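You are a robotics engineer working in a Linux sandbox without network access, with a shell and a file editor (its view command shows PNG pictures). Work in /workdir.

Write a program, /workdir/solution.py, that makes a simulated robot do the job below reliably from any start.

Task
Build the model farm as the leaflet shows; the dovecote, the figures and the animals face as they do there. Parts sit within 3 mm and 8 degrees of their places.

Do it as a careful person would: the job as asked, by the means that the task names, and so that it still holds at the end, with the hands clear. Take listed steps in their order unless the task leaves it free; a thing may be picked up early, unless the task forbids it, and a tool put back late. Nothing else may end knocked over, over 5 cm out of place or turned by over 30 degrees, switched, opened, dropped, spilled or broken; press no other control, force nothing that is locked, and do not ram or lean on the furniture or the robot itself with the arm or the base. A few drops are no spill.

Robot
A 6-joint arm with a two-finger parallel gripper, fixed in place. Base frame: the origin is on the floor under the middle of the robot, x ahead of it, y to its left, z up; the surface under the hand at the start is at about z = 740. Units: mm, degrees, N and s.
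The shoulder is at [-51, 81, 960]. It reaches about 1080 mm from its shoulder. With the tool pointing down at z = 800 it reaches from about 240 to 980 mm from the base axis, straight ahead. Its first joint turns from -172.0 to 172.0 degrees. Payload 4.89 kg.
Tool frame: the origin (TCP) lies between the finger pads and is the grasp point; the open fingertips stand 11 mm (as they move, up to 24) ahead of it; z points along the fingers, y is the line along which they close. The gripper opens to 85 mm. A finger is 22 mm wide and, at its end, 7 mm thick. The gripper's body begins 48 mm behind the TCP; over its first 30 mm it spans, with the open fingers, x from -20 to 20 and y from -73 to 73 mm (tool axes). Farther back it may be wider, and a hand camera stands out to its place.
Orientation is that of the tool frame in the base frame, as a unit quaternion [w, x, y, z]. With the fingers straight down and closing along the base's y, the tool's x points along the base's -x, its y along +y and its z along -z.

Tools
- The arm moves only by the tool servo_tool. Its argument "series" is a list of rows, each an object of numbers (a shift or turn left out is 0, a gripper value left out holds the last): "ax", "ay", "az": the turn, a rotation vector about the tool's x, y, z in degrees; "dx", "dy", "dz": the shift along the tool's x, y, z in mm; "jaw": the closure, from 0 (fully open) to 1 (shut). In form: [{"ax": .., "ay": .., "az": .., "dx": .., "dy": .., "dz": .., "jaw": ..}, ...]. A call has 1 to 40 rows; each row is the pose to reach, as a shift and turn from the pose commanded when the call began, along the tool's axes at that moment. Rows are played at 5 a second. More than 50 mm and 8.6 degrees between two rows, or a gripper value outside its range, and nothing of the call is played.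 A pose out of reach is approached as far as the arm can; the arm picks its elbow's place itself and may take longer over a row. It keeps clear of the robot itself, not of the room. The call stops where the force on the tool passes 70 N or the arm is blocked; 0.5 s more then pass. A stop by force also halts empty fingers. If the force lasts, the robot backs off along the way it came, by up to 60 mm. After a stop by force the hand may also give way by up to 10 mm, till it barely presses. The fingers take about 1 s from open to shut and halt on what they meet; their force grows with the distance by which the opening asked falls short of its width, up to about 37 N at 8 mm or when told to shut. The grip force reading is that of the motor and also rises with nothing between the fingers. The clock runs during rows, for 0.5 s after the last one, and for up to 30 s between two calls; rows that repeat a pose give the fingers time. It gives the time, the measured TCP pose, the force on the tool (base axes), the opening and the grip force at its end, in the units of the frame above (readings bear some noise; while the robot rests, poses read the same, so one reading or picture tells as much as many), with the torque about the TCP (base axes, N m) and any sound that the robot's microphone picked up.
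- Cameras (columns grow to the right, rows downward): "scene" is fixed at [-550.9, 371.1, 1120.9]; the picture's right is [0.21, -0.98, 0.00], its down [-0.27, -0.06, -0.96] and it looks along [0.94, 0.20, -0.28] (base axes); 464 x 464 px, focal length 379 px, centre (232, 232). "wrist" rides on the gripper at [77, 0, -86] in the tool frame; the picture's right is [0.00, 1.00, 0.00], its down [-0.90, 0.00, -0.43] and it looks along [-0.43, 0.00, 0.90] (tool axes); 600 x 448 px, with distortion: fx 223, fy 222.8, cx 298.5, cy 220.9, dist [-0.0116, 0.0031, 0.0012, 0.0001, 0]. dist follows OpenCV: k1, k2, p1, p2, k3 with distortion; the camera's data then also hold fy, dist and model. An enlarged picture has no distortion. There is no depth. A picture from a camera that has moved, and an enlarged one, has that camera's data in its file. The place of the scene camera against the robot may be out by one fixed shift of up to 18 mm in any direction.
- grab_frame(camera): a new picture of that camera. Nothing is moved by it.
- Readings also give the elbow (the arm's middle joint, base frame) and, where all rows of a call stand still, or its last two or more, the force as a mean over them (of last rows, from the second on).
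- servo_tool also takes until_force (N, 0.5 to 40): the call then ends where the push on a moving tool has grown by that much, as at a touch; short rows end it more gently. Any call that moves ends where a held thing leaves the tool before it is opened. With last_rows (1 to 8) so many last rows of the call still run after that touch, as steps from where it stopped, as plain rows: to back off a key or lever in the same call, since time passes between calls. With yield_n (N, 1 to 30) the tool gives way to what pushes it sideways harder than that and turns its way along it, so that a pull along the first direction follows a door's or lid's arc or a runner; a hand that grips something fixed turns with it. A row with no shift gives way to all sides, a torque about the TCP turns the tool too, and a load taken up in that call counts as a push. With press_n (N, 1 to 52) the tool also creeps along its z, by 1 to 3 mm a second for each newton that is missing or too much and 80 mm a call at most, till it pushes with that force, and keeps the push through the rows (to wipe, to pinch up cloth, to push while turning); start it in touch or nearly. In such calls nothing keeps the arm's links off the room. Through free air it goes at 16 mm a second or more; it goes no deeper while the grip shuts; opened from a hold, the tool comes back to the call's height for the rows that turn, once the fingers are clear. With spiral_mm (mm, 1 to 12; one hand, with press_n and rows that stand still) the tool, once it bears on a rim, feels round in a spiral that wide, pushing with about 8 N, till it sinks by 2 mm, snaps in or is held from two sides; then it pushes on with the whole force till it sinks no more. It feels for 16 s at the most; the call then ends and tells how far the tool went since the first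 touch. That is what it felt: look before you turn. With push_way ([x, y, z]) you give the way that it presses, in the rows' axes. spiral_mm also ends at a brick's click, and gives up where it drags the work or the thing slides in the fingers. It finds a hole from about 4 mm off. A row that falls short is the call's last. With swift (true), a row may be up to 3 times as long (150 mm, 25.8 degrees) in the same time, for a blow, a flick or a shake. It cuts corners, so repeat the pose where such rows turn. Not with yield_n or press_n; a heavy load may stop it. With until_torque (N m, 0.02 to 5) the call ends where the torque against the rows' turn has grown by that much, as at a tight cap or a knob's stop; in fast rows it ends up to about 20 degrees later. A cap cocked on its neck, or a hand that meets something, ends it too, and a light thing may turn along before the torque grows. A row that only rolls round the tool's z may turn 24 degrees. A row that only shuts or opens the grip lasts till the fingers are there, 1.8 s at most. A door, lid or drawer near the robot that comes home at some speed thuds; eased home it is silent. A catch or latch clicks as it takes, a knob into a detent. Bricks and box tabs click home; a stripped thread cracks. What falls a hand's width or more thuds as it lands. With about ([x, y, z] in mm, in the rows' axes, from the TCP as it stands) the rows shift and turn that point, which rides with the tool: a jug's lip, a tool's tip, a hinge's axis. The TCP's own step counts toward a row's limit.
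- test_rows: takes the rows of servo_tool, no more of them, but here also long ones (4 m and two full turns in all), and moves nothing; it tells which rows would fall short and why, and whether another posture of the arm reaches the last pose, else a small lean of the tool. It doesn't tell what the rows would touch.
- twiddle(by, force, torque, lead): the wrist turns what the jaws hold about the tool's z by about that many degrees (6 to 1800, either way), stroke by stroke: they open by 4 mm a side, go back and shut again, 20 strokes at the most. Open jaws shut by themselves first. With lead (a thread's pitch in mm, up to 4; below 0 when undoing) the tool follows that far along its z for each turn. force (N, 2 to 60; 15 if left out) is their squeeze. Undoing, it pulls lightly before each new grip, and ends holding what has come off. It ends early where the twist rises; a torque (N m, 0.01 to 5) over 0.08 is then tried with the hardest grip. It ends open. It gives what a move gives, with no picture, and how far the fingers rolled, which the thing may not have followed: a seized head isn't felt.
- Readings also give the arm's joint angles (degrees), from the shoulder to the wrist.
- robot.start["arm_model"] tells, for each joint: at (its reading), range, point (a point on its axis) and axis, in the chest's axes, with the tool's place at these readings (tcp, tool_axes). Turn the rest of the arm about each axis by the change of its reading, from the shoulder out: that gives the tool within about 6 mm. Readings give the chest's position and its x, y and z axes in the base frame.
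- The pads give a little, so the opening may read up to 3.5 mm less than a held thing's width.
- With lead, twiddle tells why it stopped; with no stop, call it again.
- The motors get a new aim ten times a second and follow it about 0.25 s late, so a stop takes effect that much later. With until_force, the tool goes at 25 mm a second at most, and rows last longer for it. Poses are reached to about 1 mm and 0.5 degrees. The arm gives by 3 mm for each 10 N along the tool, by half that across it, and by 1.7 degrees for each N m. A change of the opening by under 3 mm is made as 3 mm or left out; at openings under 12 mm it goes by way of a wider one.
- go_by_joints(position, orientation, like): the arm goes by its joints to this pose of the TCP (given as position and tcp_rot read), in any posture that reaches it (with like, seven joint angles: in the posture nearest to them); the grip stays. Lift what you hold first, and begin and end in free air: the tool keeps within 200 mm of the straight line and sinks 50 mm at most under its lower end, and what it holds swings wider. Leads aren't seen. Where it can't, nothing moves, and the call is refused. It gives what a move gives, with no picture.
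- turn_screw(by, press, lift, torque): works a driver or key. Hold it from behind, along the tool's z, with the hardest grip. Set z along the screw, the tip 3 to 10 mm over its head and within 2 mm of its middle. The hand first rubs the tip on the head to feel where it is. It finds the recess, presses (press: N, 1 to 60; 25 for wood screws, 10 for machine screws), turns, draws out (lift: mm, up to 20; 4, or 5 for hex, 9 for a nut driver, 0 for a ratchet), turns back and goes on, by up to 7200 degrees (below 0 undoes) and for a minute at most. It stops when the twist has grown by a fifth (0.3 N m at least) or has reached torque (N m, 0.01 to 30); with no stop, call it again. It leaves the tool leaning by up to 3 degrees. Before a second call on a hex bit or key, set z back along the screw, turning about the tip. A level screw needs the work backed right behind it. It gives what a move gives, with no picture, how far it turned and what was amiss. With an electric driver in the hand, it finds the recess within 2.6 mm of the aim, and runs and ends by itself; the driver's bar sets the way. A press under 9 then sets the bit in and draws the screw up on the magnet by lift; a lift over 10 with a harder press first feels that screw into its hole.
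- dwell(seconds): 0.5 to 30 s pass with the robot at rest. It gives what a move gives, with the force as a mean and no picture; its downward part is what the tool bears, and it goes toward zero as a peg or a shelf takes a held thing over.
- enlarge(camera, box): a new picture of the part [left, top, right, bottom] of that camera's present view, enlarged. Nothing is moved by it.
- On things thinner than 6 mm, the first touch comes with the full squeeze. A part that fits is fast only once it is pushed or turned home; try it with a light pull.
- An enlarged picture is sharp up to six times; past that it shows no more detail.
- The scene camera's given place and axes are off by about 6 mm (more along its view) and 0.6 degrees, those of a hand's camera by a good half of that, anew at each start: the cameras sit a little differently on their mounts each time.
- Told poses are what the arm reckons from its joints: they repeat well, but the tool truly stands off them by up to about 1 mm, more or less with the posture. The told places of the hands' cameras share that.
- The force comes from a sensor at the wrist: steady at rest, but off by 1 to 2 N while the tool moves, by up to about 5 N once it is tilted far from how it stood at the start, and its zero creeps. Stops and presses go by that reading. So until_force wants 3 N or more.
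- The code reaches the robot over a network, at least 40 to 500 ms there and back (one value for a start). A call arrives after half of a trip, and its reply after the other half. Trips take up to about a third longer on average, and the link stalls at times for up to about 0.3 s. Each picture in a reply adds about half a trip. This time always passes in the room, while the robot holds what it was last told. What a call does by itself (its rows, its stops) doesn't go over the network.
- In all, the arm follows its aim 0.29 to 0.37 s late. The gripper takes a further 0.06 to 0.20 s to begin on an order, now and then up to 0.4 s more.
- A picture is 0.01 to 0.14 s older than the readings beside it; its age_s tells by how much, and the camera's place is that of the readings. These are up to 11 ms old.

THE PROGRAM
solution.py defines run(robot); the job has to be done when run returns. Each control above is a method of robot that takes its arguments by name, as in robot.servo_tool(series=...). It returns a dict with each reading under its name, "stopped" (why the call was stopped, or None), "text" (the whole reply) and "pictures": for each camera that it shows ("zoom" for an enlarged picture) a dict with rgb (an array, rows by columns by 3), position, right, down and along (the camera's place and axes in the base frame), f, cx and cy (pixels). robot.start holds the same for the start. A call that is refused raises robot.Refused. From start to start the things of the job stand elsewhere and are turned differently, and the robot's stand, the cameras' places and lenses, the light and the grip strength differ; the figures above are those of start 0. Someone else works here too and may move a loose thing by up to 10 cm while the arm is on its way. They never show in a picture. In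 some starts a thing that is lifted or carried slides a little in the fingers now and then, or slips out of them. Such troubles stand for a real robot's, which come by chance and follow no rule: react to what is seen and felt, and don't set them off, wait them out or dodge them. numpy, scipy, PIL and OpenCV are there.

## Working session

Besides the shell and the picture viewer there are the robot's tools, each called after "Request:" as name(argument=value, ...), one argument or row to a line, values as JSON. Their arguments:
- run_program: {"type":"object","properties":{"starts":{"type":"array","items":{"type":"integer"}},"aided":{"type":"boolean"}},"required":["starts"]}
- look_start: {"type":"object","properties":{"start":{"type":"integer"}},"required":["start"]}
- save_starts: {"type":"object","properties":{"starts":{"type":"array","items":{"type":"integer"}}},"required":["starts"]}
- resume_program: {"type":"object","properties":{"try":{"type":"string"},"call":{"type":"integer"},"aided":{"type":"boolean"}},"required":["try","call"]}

Start 0 reads:
t: 0.0
position: [254.7, 492.3, 1003.0]
tcp_rot: [0.001, 0.0, 1.0, 0.0]
contact_force: [0.0, 0.0, 0.0]
ft_torque: [0.0, 0.0, 0.0]
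grip_width: 85.1
finger_force: 0.1
joint angles: [53.8, 6.1, 0.0, 104.4, 110.5, 90.1, 53.8]
elbow: [80.9, 41.0, 1383.1]
chest position: [0.1, -0.0, 960.0]
chest axes: [[1.0, 0.0002, 0.0], [-0.0002, 1.0, 0.0], [0.0, 0.0, 1.0]]
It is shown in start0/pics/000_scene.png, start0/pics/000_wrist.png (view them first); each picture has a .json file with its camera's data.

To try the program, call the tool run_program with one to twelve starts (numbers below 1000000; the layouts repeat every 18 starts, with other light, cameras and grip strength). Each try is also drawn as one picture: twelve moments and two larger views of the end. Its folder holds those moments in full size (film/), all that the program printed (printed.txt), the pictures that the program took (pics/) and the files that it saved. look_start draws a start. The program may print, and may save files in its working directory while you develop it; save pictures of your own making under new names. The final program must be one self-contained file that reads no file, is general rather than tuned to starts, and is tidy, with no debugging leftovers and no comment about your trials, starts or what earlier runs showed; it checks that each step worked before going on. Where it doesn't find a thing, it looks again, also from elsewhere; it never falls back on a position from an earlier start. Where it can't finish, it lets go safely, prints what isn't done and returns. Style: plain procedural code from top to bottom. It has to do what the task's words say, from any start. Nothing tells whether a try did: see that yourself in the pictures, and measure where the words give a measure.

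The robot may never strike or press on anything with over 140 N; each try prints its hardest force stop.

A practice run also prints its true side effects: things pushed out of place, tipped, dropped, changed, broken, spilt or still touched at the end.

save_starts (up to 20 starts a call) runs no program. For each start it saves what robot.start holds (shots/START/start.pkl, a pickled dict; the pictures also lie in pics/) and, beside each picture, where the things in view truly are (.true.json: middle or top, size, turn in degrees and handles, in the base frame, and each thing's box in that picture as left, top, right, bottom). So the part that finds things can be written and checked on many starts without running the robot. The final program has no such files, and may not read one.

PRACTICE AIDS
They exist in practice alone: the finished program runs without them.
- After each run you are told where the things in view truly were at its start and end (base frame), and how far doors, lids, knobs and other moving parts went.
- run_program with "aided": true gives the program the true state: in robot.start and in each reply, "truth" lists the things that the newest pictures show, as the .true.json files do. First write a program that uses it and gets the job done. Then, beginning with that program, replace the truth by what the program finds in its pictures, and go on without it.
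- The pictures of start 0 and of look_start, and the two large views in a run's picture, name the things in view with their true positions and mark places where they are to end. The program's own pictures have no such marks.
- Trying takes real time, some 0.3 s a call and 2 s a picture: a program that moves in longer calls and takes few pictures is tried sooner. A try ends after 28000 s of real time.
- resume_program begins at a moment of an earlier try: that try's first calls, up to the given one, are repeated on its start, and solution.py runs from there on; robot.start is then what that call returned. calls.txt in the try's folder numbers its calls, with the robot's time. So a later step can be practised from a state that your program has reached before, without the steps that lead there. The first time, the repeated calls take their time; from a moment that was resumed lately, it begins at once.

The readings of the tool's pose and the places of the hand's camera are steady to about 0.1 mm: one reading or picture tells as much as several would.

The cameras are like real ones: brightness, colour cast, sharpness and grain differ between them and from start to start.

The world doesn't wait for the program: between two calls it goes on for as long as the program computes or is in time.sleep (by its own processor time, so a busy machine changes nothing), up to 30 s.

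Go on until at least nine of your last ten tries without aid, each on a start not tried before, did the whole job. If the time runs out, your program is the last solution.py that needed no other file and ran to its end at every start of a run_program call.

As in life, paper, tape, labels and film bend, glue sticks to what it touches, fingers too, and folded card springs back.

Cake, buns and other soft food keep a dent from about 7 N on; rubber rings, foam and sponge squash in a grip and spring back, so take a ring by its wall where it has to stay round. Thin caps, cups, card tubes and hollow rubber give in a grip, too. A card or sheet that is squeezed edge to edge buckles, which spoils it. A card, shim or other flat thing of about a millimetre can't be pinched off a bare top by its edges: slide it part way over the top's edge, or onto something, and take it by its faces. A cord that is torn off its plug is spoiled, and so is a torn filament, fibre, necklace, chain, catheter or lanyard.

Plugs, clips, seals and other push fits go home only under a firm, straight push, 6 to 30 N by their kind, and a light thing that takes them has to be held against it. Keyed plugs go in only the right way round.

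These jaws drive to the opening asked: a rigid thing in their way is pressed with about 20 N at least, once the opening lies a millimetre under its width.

```bash
cd /workdir; ls -laR . | head -50; cat start0/pics/*.json; nproc; free -g; python3 -V; pip list 2>/dev/null
```

```text
.:
total 16
drwxr-xr-x  4 agent agent 4096 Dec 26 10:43 .
drwxr-xr-x 22 root  root  4096 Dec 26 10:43 ..
drwxr-xr-x  2 agent agent 4096 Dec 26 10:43 pics
drwxr-xr-x  3 agent agent 4096 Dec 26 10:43 start0

./pics:
total 8
drwxr-xr-x 2 agent agent 4096 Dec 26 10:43 .
drwxr-xr-x 4 agent agent 4096 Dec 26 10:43 ..

./start0:
total 12
drwxr-xr-x 3 agent agent 4096 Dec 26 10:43 .
drwxr-xr-x 4 agent agent 4096 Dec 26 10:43 ..
drwxr-xr-x 2 agent agent 4096 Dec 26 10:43 pics

./start0/pics:
total 800
drwxr-xr-x 2 agent agent   4096 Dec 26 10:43 .
drwxr-xr-x 3 agent agent   4096 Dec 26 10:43 ..
-rw-r--r-- 1 agent agent    196 Jan  1  1970 000_scene.json
-rw-r--r-- 1 agent agent 398193 Jan  1  1970 000_scene.png
-rw-r--r-- 1 agent agent    271 Jan  1  1970 000_wrist.json
-rw-r--r-- 1 agent agent 400724 Jan  1  1970 000_wrist.png
{"position": [-550.9, 371.1, 1120.9], "right": [0.2104, -0.9776, 0.0], "down": [-0.2707, -0.0583, -0.9609], "along": [0.9394, 0.2022, -0.2769], "f": 378.9, "cx": 232.0, "cy": 232.0, "age_s": 0.02}{"position": [177.6, 492.7, 1089.4], "right": [0.0006, 1.0, 0.0007], "down": [0.9021, -0.0008, 0.4317], "along": [0.4317, 0.0003, -0.9021], "f": 223.0, "cx": 298.5, "cy": 220.9, "fy": 222.8, "dist": [-0.0116, 0.0031, 0.0012, 0.0001, 0], "model": "radial", "age_s": 0.017}2
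               total        used        free      shared  buff/cache   available
Mem:               3           0           3           0           0           3
Swap:              0           0           0
Python 3.13.15
```

View /workdir/start0/pics/000_scene.png

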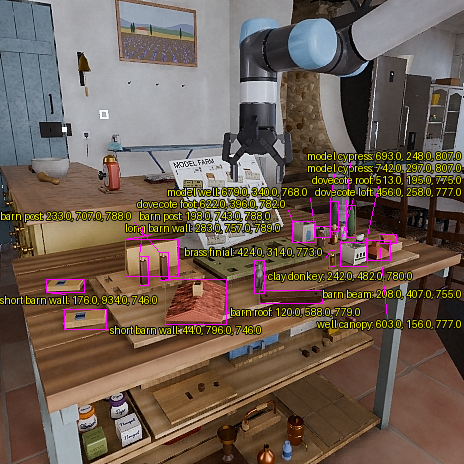

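View /workdir/start0/pics/000_wrist.png

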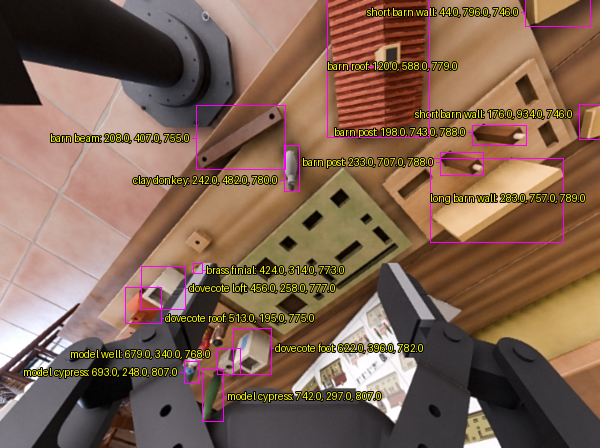

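Request:
save_starts(
  starts=[0,1,2,3,4,5,6,7,8,9,10,11,12,13,14,15,16,17],
)

```text
shots/0: start.pkl, pics/000_scene.true.json, pics/000_wrist.true.json
shots/1: start.pkl, pics/000_scene.true.json, pics/000_wrist.true.json
shots/2: start.pkl, pics/000_scene.true.json, pics/000_wrist.true.json
shots/3: start.pkl, pics/000_scene.true.json, pics/000_wrist.true.json
shots/4: start.pkl, pics/000_scene.true.json, pics/000_wrist.true.json
shots/5: start.pkl, pics/000_scene.true.json, pics/000_wrist.true.json
shots/6: start.pkl, pics/000_scene.true.json, pics/000_wrist.true.json
shots/7: start.pkl, pics/000_scene.true.json, pics/000_wrist.true.json
shots/8: start.pkl, pics/000_scene.true.json, pics/000_wrist.true.json
shots/9: start.pkl, pics/000_scene.true.json, pics/000_wrist.true.json
shots/10: start.pkl, pics/000_scene.true.json, pics/000_wrist.true.json
shots/11: start.pkl, pics/000_scene.true.json, pics/000_wrist.true.json
shots/12: start.pkl, pics/000_scene.true.json, pics/000_wrist.true.json
shots/13: start.pkl, pics/000_scene.true.json, pics/000_wrist.true.json
shots/14: start.pkl, pics/000_scene.true.json, pics/000_wrist.true.json
shots/15: start.pkl, pics/000_scene.true.json, pics/000_wrist.true.json
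shots/16: start.pkl, pics/000_scene.true.json, pics/000_wrist.true.json
shots/17: start.pkl, pics/000_scene.true.json, pics/000_wrist.true.json
```

```bash
cd /workdir; mkdir -p dev; cat > dev/mont.py <<'E'
import sys, cv2, numpy as np
def mont(files, cols, out, scale=1.0, crop=None):
    ims=[]
    for f in files:
        im=cv2.imread(f) if isinstance(f,str) else f
        if crop: im=im[crop[1]:crop[3],crop[0]:crop[2]]
        if scale!=1: im=cv2.resize(im,None,fx=scale,fy=scale,interpolation=cv2.INTER_CUBIC if scale>1 else cv2.INTER_AREA)
        ims.append(im)
    h=max(i.shape[0] for i in ims); w=max(i.shape[1] for i in ims)
    rows=(len(ims)+cols-1)//cols
    M=np.zeros((rows*h,cols*w,3),np.uint8)
    for k,i in enumerate(ims):
        M[k//cols*h:k//cols*h+i.shape[0],k%cols*w:k%cols*w+i.shape[1]]=i
    cv2.imwrite(out,M)
E
cd dev; python3 -c "
from mont import *
mont([f'../shots/{i}/pics/000_scene.png' for i in range(9)],3,'m1.png',1.3,(0,100,464,400))
mont([f'../shots/{i}/pics/000_scene.png' for i in range(9,18)],3,'m2.png',1.3,(0,100,464,400))
mont([f'../shots/{i}/pics/000_wrist.png' for i in range(9)],3,'m3.png',1)
mont([f'../shots/{i}/pics/000_wrist.png' for i in range(9,18)],3,'m4.png',1)
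import pickle
s=pickle.load(open('../shots/0/start.pkl','rb'))
for k,v in s.items():
    if k!='pictures': print(k,':',v)
print(s['pictures']['wrist'].keys())
"
```

```text
stopped : None
text : t: 0.0
position: [254.7, 492.3, 1003.0]
tcp_rot: [0.001, 0.0, 1.0, 0.0]
contact_force: [0.0, 0.0, 0.0]
ft_torque: [0.0, 0.0, 0.0]
grip_width: 85.1
finger_force: 0.1
joint angles: [53.8, 6.1, 0.0, 104.4, 110.5, 90.1, 53.8]
elbow: [80.9, 41.0, 1383.1]
chest position: [0.1, -0.0, 960.0]
chest axes: [[1.0, 0.0002, 0.0], [-0.0002, 1.0, 0.0], [0.0, 0.0, 1.0]]
t : 0.0
position : [254.7, 492.3, 1003.0]
tcp_rot : [0.001, 0.0, 1.0, 0.0]
contact_force : [0.0, 0.0, 0.0]
ft_torque : [0.0, 0.0, 0.0]
grip_width : 85.1
finger_force : 0.1
joint angles : [53.8, 6.1, 0.0, 104.4, 110.5, 90.1, 53.8]
elbow : [80.9, 41.0, 1383.1]
chest position : [0.1, -0.0, 960.0]
chest axes : [[1.0, 0.0002, 0.0], [-0.0002, 1.0, 0.0], [0.0, 0.0, 1.0]]
arm_model : {'at': [53.78, 6.11, 0.0, 104.4, 110.53, 90.06, 53.76], 'range': [[-170.0, 170.0], [-95.0, 112.0], [0.0, 0.0], [2.0, 164.0], [-66.0, 273.0], [-170.0, 170.0], [-175.0, 175.0]], 'point': [[60.0, 0.0, 0.0], [-51.3, 81.5, 0.0], [-51.3, 81.5, 0.0], [81.1, 40.6, 422.6], [298.1, 336.8, 285.2], [195.6, 411.9, 285.2], [254.8, 492.5, 185.3]], 'axis': [[0.0, 0.0, 1.0], [-0.8067, 0.5909, 0.0], [0.0, 0.0, 0.0], [-0.8067, 0.5909, 0.0], [0.8067, -0.5909, 0.0], [-0.5909, -0.8067, -0.0003], [0.0009, -0.0003, -1.0]], 'slides': [False, False, False, False, False, False, False], 'tcp': [254.9, 492.5, 43.2], 'tool_axes': [[-1.0, -0.0004, -0.0009], [-0.0004, 1.0, -0.0003], [0.0009, -0.0003, -1.0]]}
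dict_keys(['position', 'right', 'down', 'along', 'f', 'cx', 'cy', 'fy', 'dist', 'model', 'age_s', 'rgb'])
```

View /workdir/dev/m1.png

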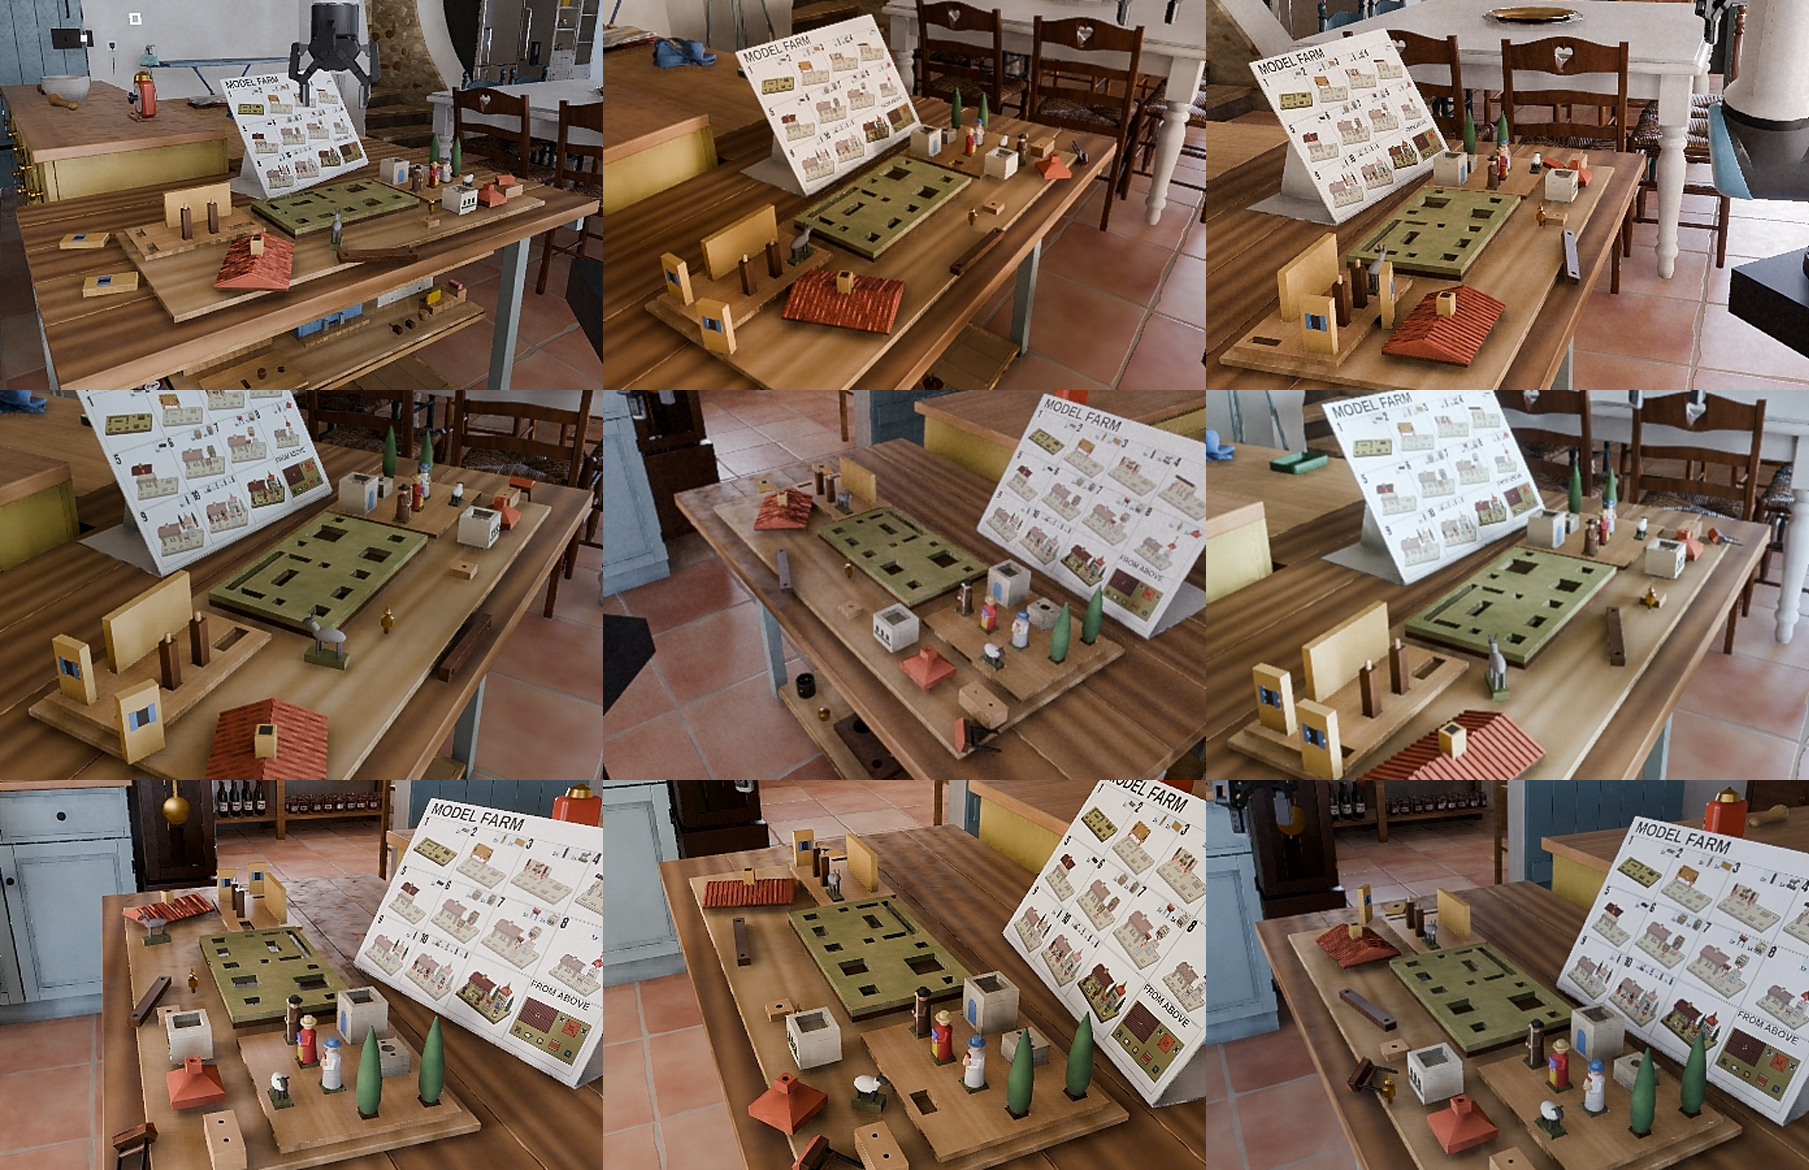

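View /workdir/dev/m3.png

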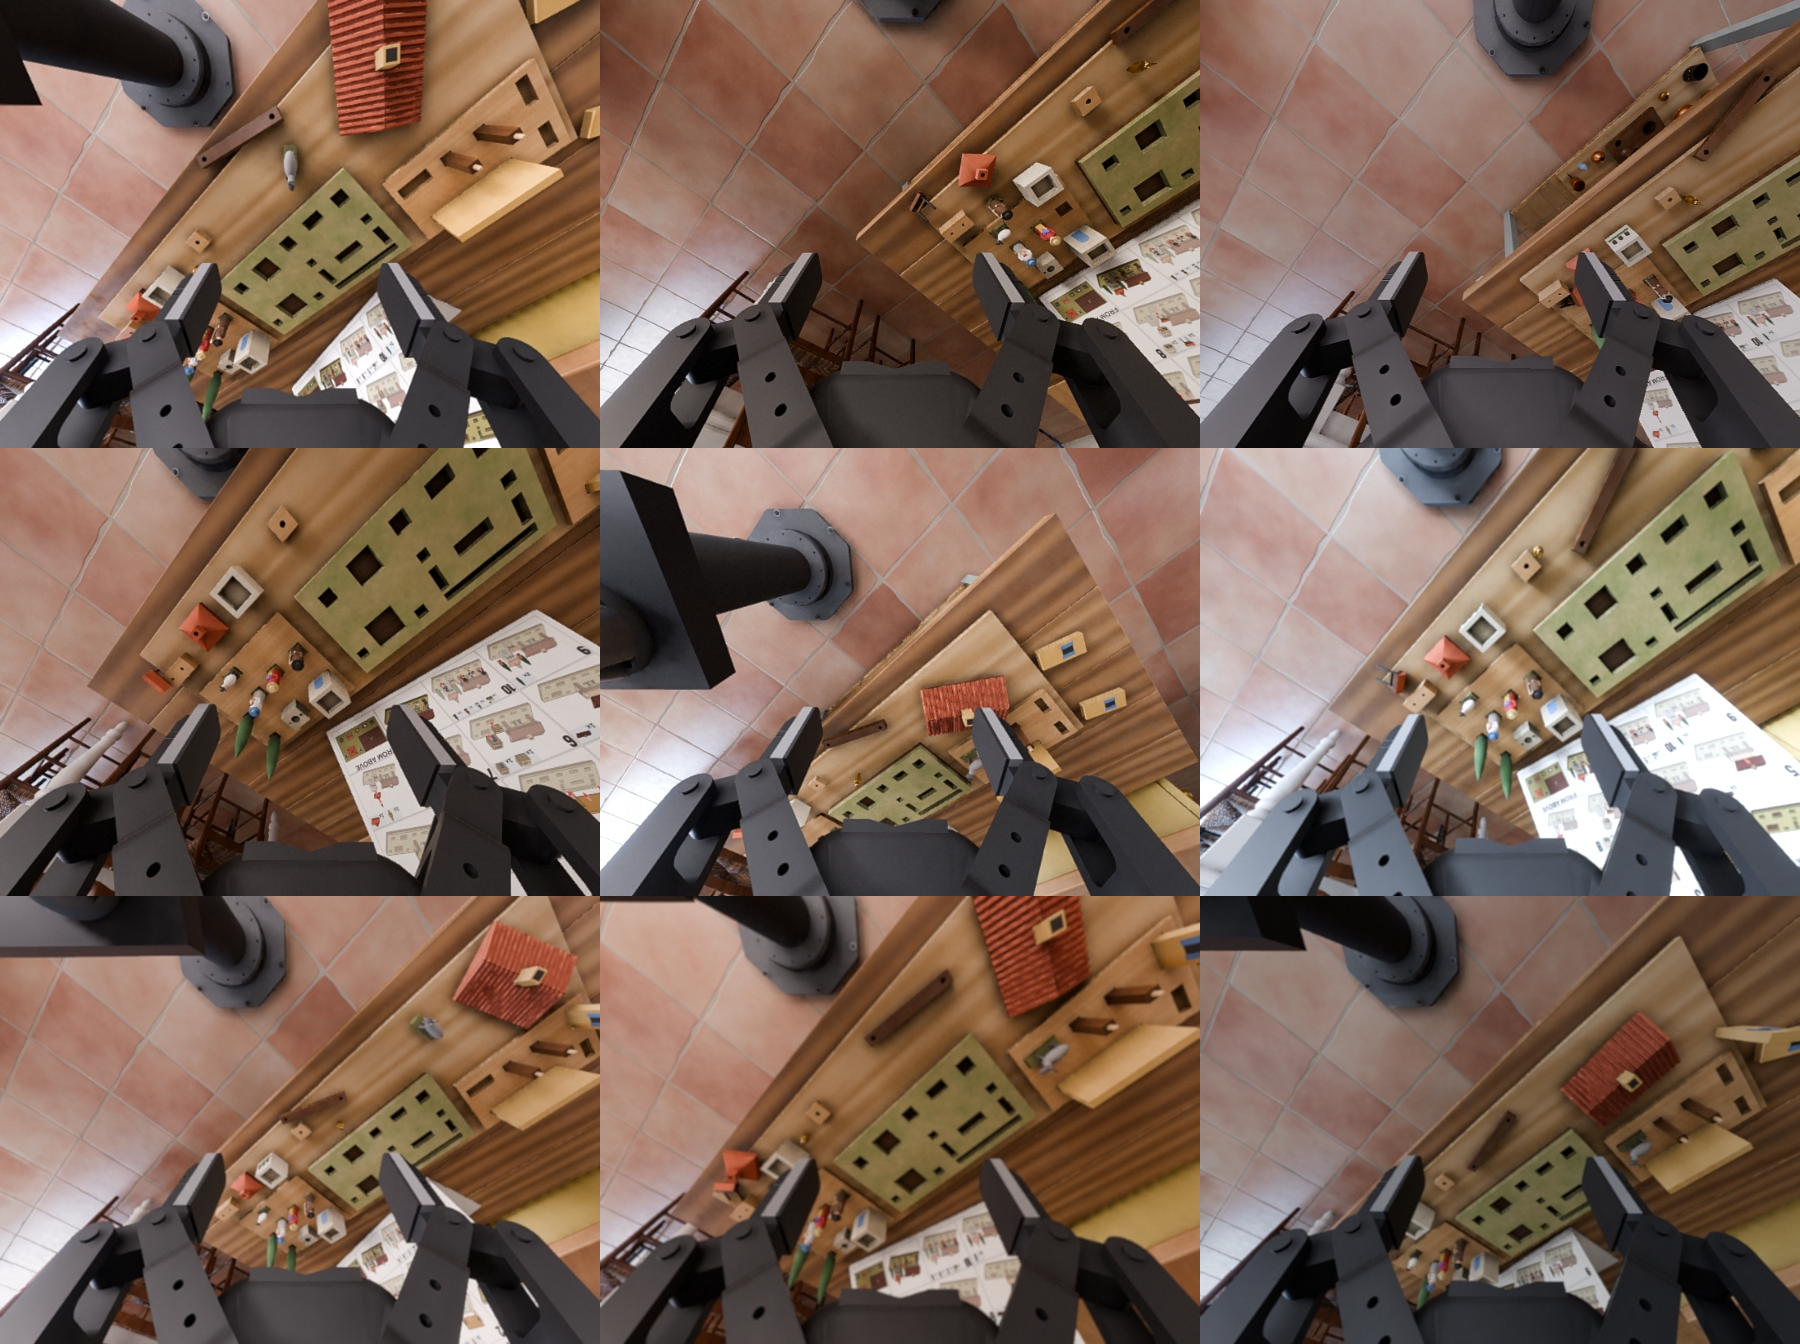

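```bash
cd /workdir/dev; python3 -c "
import json,collections,pickle
D=collections.defaultdict(list)
for i in range(18):
    s=pickle.load(open(f'../shots/{i}/start.pkl','rb'))
    print(i,s['position'],s['tcp_rot'],s['joint angles'],s['chest position'],s['pictures']['scene']['position'],s['pictures']['scene']['f'],s['pictures']['wrist']['f'])
    seen=set()
    for c in ('scene','wrist'):
        for t in json.load(open(f'../shots/{i}/pics/000_{c}.true.json'))['things']:
            k=(t['name'],tuple(t['centre']))
            if k in seen: continue
            seen.add(k); D[t['name']].append((i,t))
for n,l in D.items():
    print(n,l[0][1]['size'])
    for i,t in l: print('  ',i,[int(v) for v in t['centre']],int(t['yaw']),t['tilt'],[int(v) for v in t['foot_top_z']],{k:v for k,v in t.items() if k not in ('name','centre','yaw','tilt','foot_top_z','size','box')} or '', t['size'] if t['size']!=l[0][1]['size'] else '')
"
```

```text
0 [254.7, 492.3, 1003.0] [0.001, 0.0, 1.0, 0.0] [53.8, 6.1, 0.0, 104.4, 110.5, 90.1, 53.8] [0.1, -0.0, 960.0] [-550.9  371.1 1120.9] 378.9 223.0
1 [643.4, -10.9, 1067.3] [0.0, 0.0, 1.0, 0.0] [-14.4, 11.1, 0.0, 88.9, 100.0, 90.0, -14.4] [0.0, -0.1, 960.1] [-277.6  593.9 1284. ] 430.1 223.0
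2 [454.0, -120.5, 1044.6] [0.0, -0.001, 1.0, 0.0] [-36.0, -12.5, 0.0, 115.5, 103.0, 90.0, -36.1] [-0.0, 0.0, 959.9] [-568.4  869.2 1271.7] 637.4 223.0
3 [522.6, 310.8, 1035.0] [0.001, 0.0, 1.0, 0.0] [20.0, 8.5, 0.0, 96.8, 105.4, 90.0, 20.0] [0.1, 0.0, 959.9] [-406.2  735.1 1229.2] 552.8 223.0
4 [54.3, 439.4, 1023.1] [0.0, 0.0, 1.0, 0.0] [73.0, -7.6, 0.0, 114.8, 107.3, 90.0, 73.0] [0.0, 0.0, 959.8] [ 641.3 -451.9 1300.4] 427.8 223.0
5 [518.1, 213.7, 1030.2] [0.0, 0.0, 1.0, 0.0] [9.6, 1.6, 0.0, 105.1, 106.7, 90.0, 9.6] [0.1, 0.1, 959.8] [-382.7  718.4 1202.5] 543.4 223.0
6 [325.5, 284.1, 1086.0] [0.0, 0.0, 1.0, 0.0] [26.8, -17.1, 0.0, 112.7, 95.6, 90.0, 26.7] [0.0, -0.1, 960.1] [ 987.7 -287.5 1161.1] 472.1 223.0
7 [363.9, 386.9, 1017.4] [0.001, 0.0, 1.0, 0.0] [36.0, 0.2, 0.0, 108.4, 108.8, 90.0, 36.0] [-0.0, -0.2, 959.9] [ 853.6 -341.5 1227.6] 513.1 223.0
8 [312.0, 397.2, 1020.9] [0.0, -0.001, 1.0, 0.0] [41.0, -2.9, 0.0, 111.0, 108.1, 90.0, 41.0] [-0.0, 0.2, 960.0] [ 891.7 -327.4 1192.6] 472.2 223.0
9 [524.0, 199.2, 999.4] [0.0, 0.0, 1.0, 0.0] [7.8, 3.0, 0.0, 108.5, 111.5, 90.0, 7.8] [0.1, -0.0, 959.9] [-418.4  757.9 1110.1] 514.4 223.0
10 [404.0, 270.1, 1071.1] [0.001, -0.001, 1.0, 0.0] [20.3, -9.5, 0.0, 109.2, 99.8, 90.0, 20.2] [-0.1, 0.0, 960.0] [ 1035.5 -1214.3  1422. ] 637.4 223.0
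11 [275.3, 365.7, 1082.7] [0.0, 0.0, 1.0, 0.0] [41.1, -11.7, 0.0, 109.2, 97.6, 90.0, 41.1] [0.0, -0.2, 960.1] [-327.7  883.5 1255.1] 497.3 223.0
12 [421.9, 479.8, 1019.8] [0.0, -0.001, 1.0, 0.0] [40.1, 14.9, 0.0, 91.2, 106.1, 90.0, 40.0] [-0.0, 0.1, 960.2] [-383.2  739.  1145.8] 511.8 223.0
13 [457.5, 370.0, 1079.2] [0.0, -0.001, 1.0, 0.0] [28.7, 5.3, 0.0, 93.9, 99.1, 90.0, 28.6] [0.2, -0.0, 960.1] [-758.5  482.  1176.3] 637.4 223.0
14 [255.7, 557.0, 1066.4] [0.0, 0.0, 1.0, 0.0] [57.5, 12.1, 0.0, 87.8, 99.8, 90.0, 57.5] [-0.1, 0.1, 960.0] [ 929.  -457.5 1141.4] 542.2 223.0
15 [533.5, 171.9, 1016.8] [0.001, 0.0, 1.0, 0.0] [4.5, 1.9, 0.0, 106.9, 108.8, 90.0, 4.5] [0.1, 0.0, 960.1] [-343.1  549.3 1178.3] 451.0 223.0
16 [287.2, 462.6, 1057.5] [0.0, 0.0, 1.0, 0.0] [48.8, 2.0, 0.0, 100.5, 102.6, 90.0, 48.7] [-0.1, 0.1, 959.9] [ 917.2 -410.6 1136. ] 558.4 223.0
17 [401.0, 368.5, 1004.3] [-0.001, 0.0, 1.0, 0.0] [31.7, 2.3, 0.0, 108.3, 110.5, 90.0, 31.7] [-0.0, -0.0, 960.0] [ 435.6 -428.3 1067.8] 409.1 223.0
long barn wall [130.0, 12.0, 75.0]
   0 [283, 757, 789] -45 0 [752, 827]  
   1 [459, 721, 789] -45 0 [752, 827]  
   2 [424, 615, 789] -45 0 [752, 827]  
   3 [318, 721, 789] -45 0 [752, 827]  
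   4 [354, 686, 789] -45 0 [752, 827]  
   5 [354, 686, 789] -45 0 [752, 827]  
   6 [389, 721, 789] -45 0 [752, 827]  
   7 [353, 686, 789] -45 0 [752, 827]  
   8 [459, 721, 789] -45 0 [752, 827]  
   9 [354, 686, 789] -45 0 [752, 827]  
   10 [283, 615, 789] -45 0 [752, 827]  
   11 [389, 721, 789] -45 0 [752, 827]  
   12 [353, 757, 789] -45 0 [752, 827]  
   13 [389, 721, 789] -45 0 [752, 827]  
   14 [424, 686, 789] -45 0 [752, 827]  
   15 [353, 686, 789] -45 0 [752, 827]  
   16 [283, 615, 789] -45 0 [752, 827]  
   17 [318, 721, 789] -45 0 [752, 827]  
short barn wall [12.0, 38.0, 75.0]
   0 [44, 796, 746] -82 90 [740, 752]  
   0 [176, 934, 746] 124 90 [740, 752]  
   1 [378, 803, 789] -45 0 [752, 827]  
   1 [274, 738, 789] -27 0 [752, 827]  
   2 [327, 546, 789] 63 0 [752, 827]  
   2 [290, 644, 789] -45 0 [752, 827]  
   3 [237, 803, 789] -45 0 [752, 827]  
   3 [141, 742, 789] 25 0 [752, 827]  
   4 [223, 841, 746] 135 90 [740, 752]  
   4 [113, 723, 746] 81 90 [740, 752]  
   5 [272, 767, 789] -45 0 [752, 827]  
   5 [193, 727, 789] -46 0 [752, 827]  
   6 [283, 824, 789] -51 0 [752, 827]  
   6 [255, 750, 789] -45 0 [752, 827]  
   7 [213, 818, 746] 58 90 [740, 752]  
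   7 [219, 714, 789] -45 0 [752, 827]  
   8 [261, 733, 789] -175 0 [752, 827]  
   8 [278, 834, 746] 106 90 [740, 752]  
   9 [118, 725, 759] -131 90 [740, 778]  
   9 [192, 799, 746] 145 90 [740, 752]  
   10 [202, 697, 789] -45 0 [752, 827]  
   10 [103, 606, 789] -60 0 [752, 827]  
   11 [278, 644, 789] -46 0 [752, 827]  
   11 [103, 717, 746] -49 90 [740, 752]  
   12 [272, 838, 789] -45 0 [752, 827]  
   12 [131, 733, 789] 174 0 [752, 827]  
   13 [252, 655, 789] -45 0 [752, 827]  
   13 [173, 711, 789] -96 0 [752, 827]  
   14 [193, 663, 789] 162 0 [752, 827]  
   14 [290, 714, 789] -45 0 [752, 827]  
   15 [272, 767, 789] -45 0 [752, 827]  
   15 [209, 652, 789] 32 0 [752, 827]  
   16 [201, 697, 789] -45 0 [752, 827]  
   16 [78, 613, 789] -125 0 [752, 827]  
   17 [237, 803, 789] -45 0 [752, 827]  
   17 [184, 750, 789] -45 0 [752, 827]  
barn post [14.0, 14.0, 73.0]
   0 [198, 743, 788] -45 0 [752, 825]  
   0 [233, 707, 788] -45 0 [752, 825]  
   1 [375, 707, 788] -45 0 [752, 825]  
   1 [410, 672, 788] -45 0 [752, 825]  
   2 [339, 601, 788] -45 0 [752, 825]  
   2 [375, 566, 788] -45 0 [752, 825]  
   3 [233, 707, 788] -45 0 [752, 825]  
   3 [269, 672, 788] -45 0 [752, 825]  
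   4 [269, 672, 788] -45 0 [752, 825]  
   4 [304, 636, 788] -45 0 [752, 825]  
   5 [269, 672, 788] -45 0 [752, 825]  
   5 [304, 636, 788] -45 0 [752, 825]  
   6 [304, 707, 788] -45 0 [752, 825]  
   6 [339, 672, 788] -45 0 [752, 825]  
   7 [269, 672, 788] -45 0 [752, 825]  
   7 [304, 636, 788] -45 0 [752, 825]  
   8 [375, 707, 788] -45 0 [752, 825]  
   8 [410, 672, 788] -45 0 [752, 825]  
   9 [269, 672, 788] -45 0 [752, 825]  
   9 [304, 636, 788] -45 0 [752, 825]  
   10 [198, 601, 788] -45 0 [752, 825]  
   10 [233, 566, 788] -45 0 [752, 825]  
   11 [304, 707, 788] -45 0 [752, 825]  
   11 [339, 672, 788] -45 0 [752, 825]  
   12 [269, 743, 788] -45 0 [752, 825]  
   12 [304, 707, 788] -45 0 [752, 825]  
   13 [304, 707, 788] -45 0 [752, 825]  
   13 [339, 672, 788] -45 0 [752, 825]  
   14 [339, 672, 788] -45 0 [752, 825]  
   14 [375, 636, 788] -45 0 [752, 825]  
   15 [269, 672, 788] -45 0 [752, 825]  
   15 [304, 636, 788] -45 0 [752, 825]  
   16 [198, 601, 788] -45 0 [752, 825]  
   16 [233, 566, 788] -45 0 [752, 825]  
   17 [233, 707, 788] -45 0 [752, 825]  
   17 [269, 672, 788] -45 0 [752, 825]  
clay donkey [53.0, 18.0, 56.0]
   0 [242, 482, 780] 3 0 [752, 808]  
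   1 [451, 631, 780] -45 0 [752, 808]  
   2 [415, 525, 780] -45 0 [752, 808]  
   3 [245, 534, 780] 55 0 [752, 808]  
   4 [345, 596, 780] -45 0 [752, 808]  
   5 [288, 529, 780] -3 0 [752, 808]  
   6 [272, 497, 780] -125 0 [752, 808]  
   7 [345, 596, 780] -45 0 [752, 808]  
   8 [451, 631, 780] -45 0 [752, 808]  
   9 [345, 596, 780] -45 0 [752, 808]  
   10 [274, 525, 780] -45 0 [752, 808]  
   11 [333, 425, 780] 12 0 [752, 808]  
   12 [289, 532, 780] 125 0 [752, 808]  
   13 [318, 520, 780] 43 0 [752, 808]  
   14 [152, 507, 749] 134 91 [739, 758]  
   15 [345, 596, 780] -45 0 [752, 808]  
   16 [274, 525, 780] -45 0 [752, 808]  
   17 [362, 328, 780] 89 0 [752, 808]  
barn beam [140.0, 18.0, 12.0]
   0 [208, 407, 755] -61 19 [740, 770]  
   1 [420, 352, 758] -48 0 [752, 764]  
   2 [381, 239, 756] -30 21 [740, 772]  
   3 [241, 360, 749] 133 90 [740, 758]  
   4 [293, 349, 758] 113 0 [752, 764]  
   5 [359, 349, 758] -22 0 [752, 764]  
   6 [424, 310, 758] 112 0 [752, 764]  
   7 [287, 396, 758] -53 0 [752, 764]  
   8 [456, 378, 758] -32 0 [752, 764]  
   9 [320, 286, 746] 133 0 [740, 752]  
   10 [312, 185, 758] 128 0 [752, 764]  
   11 [274, 481, 758] 42 0 [752, 764]  
   12 [315, 401, 758] -72 0 [752, 764]  
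   13 [416, 320, 758] 128 0 [752, 764]  
   14 [425, 342, 758] -29 0 [752, 764]  
   15 [253, 494, 758] 44 0 [752, 764]  
   16 [166, 281, 746] 137 180 [740, 752]  
   17 [233, 440, 758] 48 0 [752, 764]  
barn roof [150.0, 106.0, 54.0]
   0 [120, 588, 779] -170 0 [752, 806]  
   1 [330, 572, 779] 68 0 [752, 806]  
   2 [262, 495, 779] -45 0 [752, 806]  
   3 [82, 635, 779] -17 0 [752, 806]  
   4 [220, 563, 779] -78 1 [752, 807]  
   5 [153, 609, 779] 123 0 [752, 806]  
   6 [201, 621, 779] 73 0 [752, 806]  
   7 [205, 549, 779] 28 0 [752, 806]  
   8 [327, 580, 779] -40 0 [752, 806]  
   9 [232, 557, 779] -78 0 [752, 807]  
   10 [127, 443, 779] -102 0 [752, 806]  
   11 [197, 568, 779] 117 0 [752, 806]  
   12 [163, 604, 779] 141 0 [752, 806]  
   13 [187, 564, 779] -50 0 [752, 806]  
   14 [262, 566, 779] -45 0 [752, 806]  
   15 [140, 569, 779] 57 0 [752, 806]  
   16 [179, 468, 779] -148 0 [752, 807]  
   17 [70, 623, 779] 68 0 [752, 806]  
dovecote foot [48.0, 48.0, 60.0]
   0 [622, 396, 782] -45 0 [752, 812]  
   1 [799, 361, 782] -45 0 [752, 812]  
   2 [764, 255, 782] -45 0 [752, 812]  
   3 [658, 361, 782] -45 0 [752, 812]  
   4 [693, 325, 782] -45 0 [752, 812]  
   5 [693, 325, 782] -45 0 [752, 812]  
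   6 [728, 361, 782] -45 0 [752, 812]  
   7 [693, 325, 782] -45 0 [752, 812]  
   8 [799, 361, 782] -45 0 [752, 812]  
   9 [693, 325, 782] -45 0 [752, 812]  
   10 [622, 255, 782] -45 0 [752, 812]  
   11 [728, 361, 782] -45 0 [752, 812]  
   12 [693, 396, 782] -45 0 [752, 812]  
   13 [728, 361, 782] -45 0 [752, 812]  
   14 [764, 325, 782] -45 0 [752, 812]  
   15 [693, 325, 782] -45 0 [752, 812]  
   16 [622, 255, 782] -45 0 [752, 812]  
   17 [658, 361, 782] -45 0 [752, 812]  
dovecote loft [48.0, 48.0, 50.0]
   0 [456, 258, 777] -45 0 [752, 802]  
   1 [677, 230, 777] 132 0 [752, 802]  
   2 [597, 117, 777] -45 0 [752, 802]  
   3 [491, 223, 777] -45 0 [752, 802]  
   4 [527, 187, 777] -45 0 [752, 802]  
   5 [527, 187, 777] -45 0 [752, 802]  
   6 [562, 223, 777] -45 0 [752, 802]  
   7 [527, 187, 777] -45 0 [752, 802]  
   8 [633, 223, 777] -45 0 [752, 802]  
   9 [527, 187, 777] -45 0 [752, 802]  
   10 [456, 117, 777] -45 0 [752, 802]  
   11 [562, 223, 777] -45 0 [752, 802]  
   12 [527, 258, 777] -45 0 [752, 802]  
   13 [562, 223, 777] -45 0 [752, 802]  
   14 [598, 187, 777] -45 0 [752, 802]  
   15 [527, 187, 777] -45 0 [752, 802]  
   16 [456, 117, 777] -45 0 [752, 802]  
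   17 [491, 223, 777] -45 0 [752, 802]  
dovecote roof [56.0, 56.0, 47.0]
   0 [513, 195, 775] -45 0 [752, 799]  
   1 [656, 126, 775] -2 0 [752, 799]  
   2 [654, 53, 775] -45 0 [752, 799]  
   3 [548, 159, 775] -45 0 [752, 799]  
   4 [583, 124, 775] -45 0 [752, 799]  
   5 [583, 124, 775] -45 0 [752, 799]  
   6 [619, 159, 775] -45 0 [752, 799]  
   7 [548, 94, 775] -100 0 [752, 799]  
   8 [689, 159, 775] -45 0 [752, 799]  
   9 [564, 104, 775] 18 0 [752, 799]  
   10 [513, 53, 775] -45 0 [752, 799]  
   11 [619, 159, 775] -45 0 [752, 799]  
   12 [583, 195, 775] -45 0 [752, 799]  
   13 [619, 159, 775] -45 0 [752, 799]  
   14 [654, 124, 775] -45 0 [752, 799]  
   15 [583, 124, 775] -45 0 [752, 799]  
   16 [513, 53, 775] -45 0 [752, 799]  
   17 [548, 159, 775] -45 0 [752, 799]  
brass finial [14.0, 14.0, 42.0]
   0 [424, 314, 773] -77 0 [752, 794]  
   1 [503, 340, 773] -53 0 [752, 794]  
   2 [510, 212, 773] 131 0 [752, 794]  
   3 [286, 445, 773] 47 0 [752, 794]  
   4 [414, 349, 773] 14 0 [752, 794]  
   5 [424, 265, 773] -24 0 [752, 794]  
   6 [457, 366, 773] -147 0 [752, 794]  
   7 [486, 226, 773] -76 0 [752, 794]  
   8 [590, 190, 773] 42 0 [752, 794]  
   9 [618, 320, 773] -25 0 [752, 794]  
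   10 [360, 257, 773] -73 0 [752, 794]  
   11 [397, 368, 773] 52 0 [752, 794]  
   12 [474, 295, 773] 3 0 [752, 794]  
   13 [279, 438, 773] -121 0 [752, 794]  
   14 [523, 289, 773] 170 0 [752, 794]  
   15 [411, 211, 761] -139 0 [740, 782]  
   16 [361, 232, 773] 150 0 [752, 794]  
   17 [266, 352, 761] -5 0 [740, 782]  
model cypress [25.0, 25.0, 110.0]
   0 [742, 297, 807] -45 0 [752, 862]  
   0 [693, 248, 807] -45 0 [752, 862]  
   1 [919, 262, 807] -45 0 [752, 862]  
   1 [870, 212, 807] -45 0 [752, 862]  
   2 [884, 156, 807] -45 0 [752, 862]  
   2 [834, 106, 807] -45 0 [752, 862]  
   3 [778, 262, 807] -45 0 [752, 862]  
   3 [728, 212, 807] -45 0 [752, 862]  
   4 [813, 226, 807] -45 0 [752, 862]  
   4 [764, 177, 807] -45 0 [752, 862]  
   5 [813, 226, 807] -45 0 [752, 862]  
   5 [764, 177, 807] -45 0 [752, 862]  
   6 [849, 262, 807] -45 0 [752, 862]  
   6 [799, 212, 807] -45 0 [752, 862]  
   7 [813, 226, 807] -45 0 [752, 862]  
   7 [764, 177, 807] -45 0 [752, 862]  
   8 [919, 262, 807] -45 0 [752, 862]  
   8 [870, 212, 807] -45 0 [752, 862]  
   9 [813, 226, 807] -45 0 [752, 862]  
   9 [764, 177, 807] -45 0 [752, 862]  
   10 [742, 156, 807] -45 0 [752, 862]  
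   10 [693, 106, 807] -45 0 [752, 862]  
   11 [848, 262, 807] -45 0 [752, 862]  
   11 [799, 212, 807] -45 0 [752, 862]  
   12 [813, 297, 807] -45 0 [752, 862]  
   12 [764, 248, 807] -45 0 [752, 862]  
   13 [849, 262, 807] -45 0 [752, 862]  
   13 [799, 212, 807] -45 0 [752, 862]  
   14 [884, 226, 807] -45 0 [752, 862]  
   14 [834, 177, 807] -45 0 [752, 862]  
   15 [813, 226, 807] -45 0 [752, 862]  
   15 [764, 177, 807] -45 0 [752, 862]  
   16 [742, 156, 807] -45 0 [752, 862]  
   16 [693, 106, 807] -45 0 [752, 862]  
   17 [778, 262, 807] -45 0 [752, 862]  
   17 [728, 212, 807] -45 0 [752, 862]  
model well [38.0, 38.0, 32.0]
   0 [679, 340, 768] -45 0 [752, 784]  
   1 [856, 304, 768] -45 0 [752, 784]  
   2 [820, 198, 768] -45 0 [752, 784]  
   3 [714, 304, 768] -45 0 [752, 784]  
   4 [750, 269, 768] -45 0 [752, 784]  
   5 [750, 269, 768] -45 0 [752, 784]  
   6 [785, 304, 768] -45 0 [752, 784]  
   7 [749, 269, 768] -45 0 [752, 784]  
   8 [856, 304, 768] -45 0 [752, 784]  
   9 [750, 269, 768] -45 0 [752, 784]  
   10 [679, 198, 768] -45 0 [752, 784]  
   11 [785, 304, 768] -45 0 [752, 784]  
   12 [749, 340, 768] -45 0 [752, 784]  
   13 [785, 304, 768] -45 0 [752, 784]  
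   14 [820, 269, 768] -45 0 [752, 784]  
   15 [749, 269, 768] -45 0 [752, 784]  
   16 [679, 198, 768] -45 0 [752, 784]  
   17 [714, 304, 768] -45 0 [752, 784]  
well canopy [40.0, 22.0, 57.0]
   0 [603, 156, 777] -62 56 [752, 802]  
   1 [726, 34, 763] -25 144 [734, 793]  
   2 [748, 32, 764] 33 78 [742, 786]  
   3 [639, 66, 768] -141 17 [737, 798]  
   4 [657, 17, 759] -83 78 [742, 775]  
   5 [626, 14, 758] 162 77 [741, 775]  
   6 [622, 56, 754] -151 78 [730, 778]  
   7 [621, 43, 759] -91 79 [743, 775]  
   8 [551, 221, 759] -98 94 [739, 780]  
   9 [794, 98, 763] 78 144 [734, 793]  
   10 [625, -120, 747] 40 79 [731, 763]  
   11 [706, -2, 763] 38 144 [734, 793]  
   12 [655, 76, 763] 43 144 [734, 793]  
   13 [676, 45, 758] -101 78 [742, 775]  
   14 [720, -44, 763] 68 144 [734, 793]  
   15 [762, 111, 768] 34 0 [740, 797]  
   16 [562, -77, 763] -19 144 [734, 793]  
   17 [380, 199, 747] 97 79 [730, 763]  
```

View /workdir/dev/m2.png

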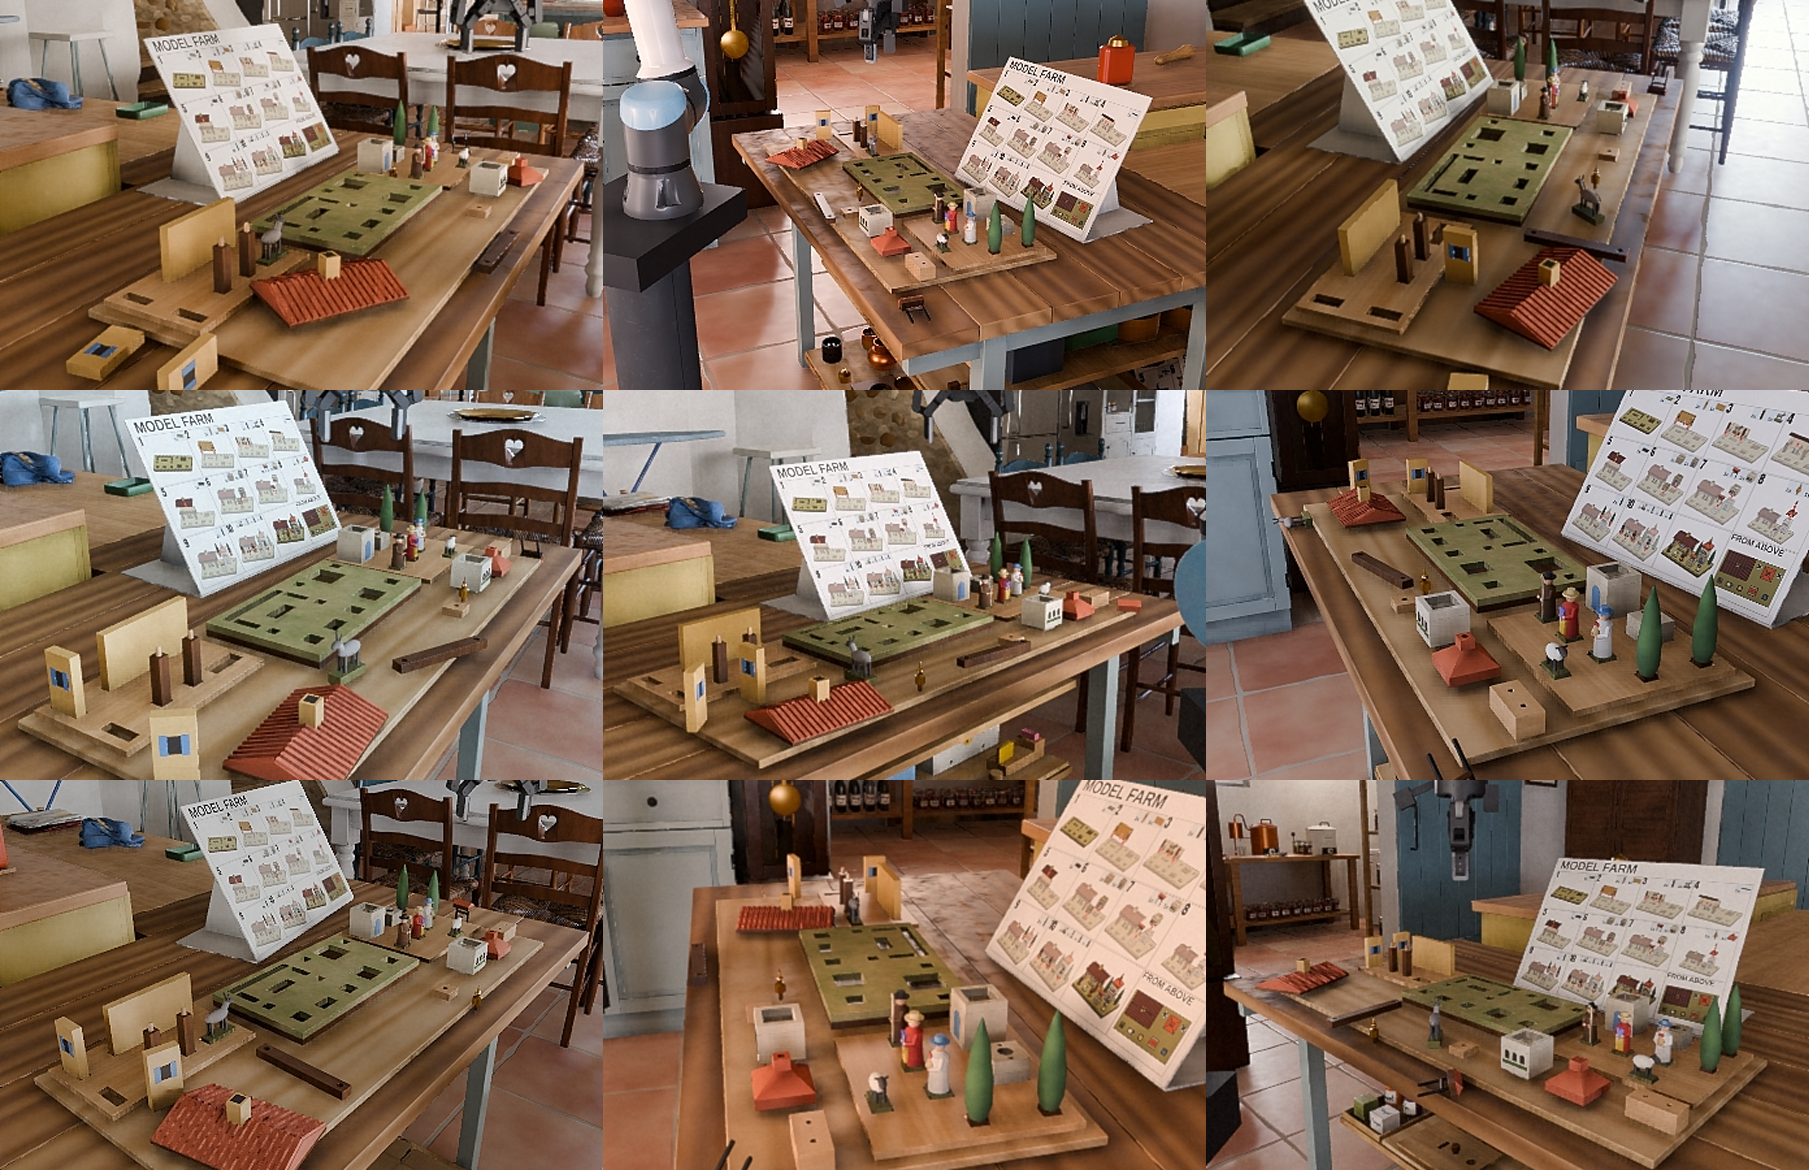

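Request:
look_start(
  start=3,
)

```text
t: 0.0
position: [522.6, 310.8, 1035.0]
tcp_rot: [0.001, 0.0, 1.0, 0.0]
contact_force: [0.0, 0.0, 0.0]
ft_torque: [0.0, 0.0, 0.0]
grip_width: 85.1
finger_force: 0.1
joint angles: [20.0, 8.5, 0.0, 96.8, 105.4, 90.0, 20.0]
elbow: [116.1, 28.0, 1379.9]
chest position: [0.1, 0.0, 959.9]
chest axes: [[1.0, 0.0, 0.0], [0.0, 1.0, 0.0], [0.0, 0.0, 1.0]]
pictures: runs/002_start3/pics/000_scene.png, runs/002_start3/pics/000_wrist.png
```

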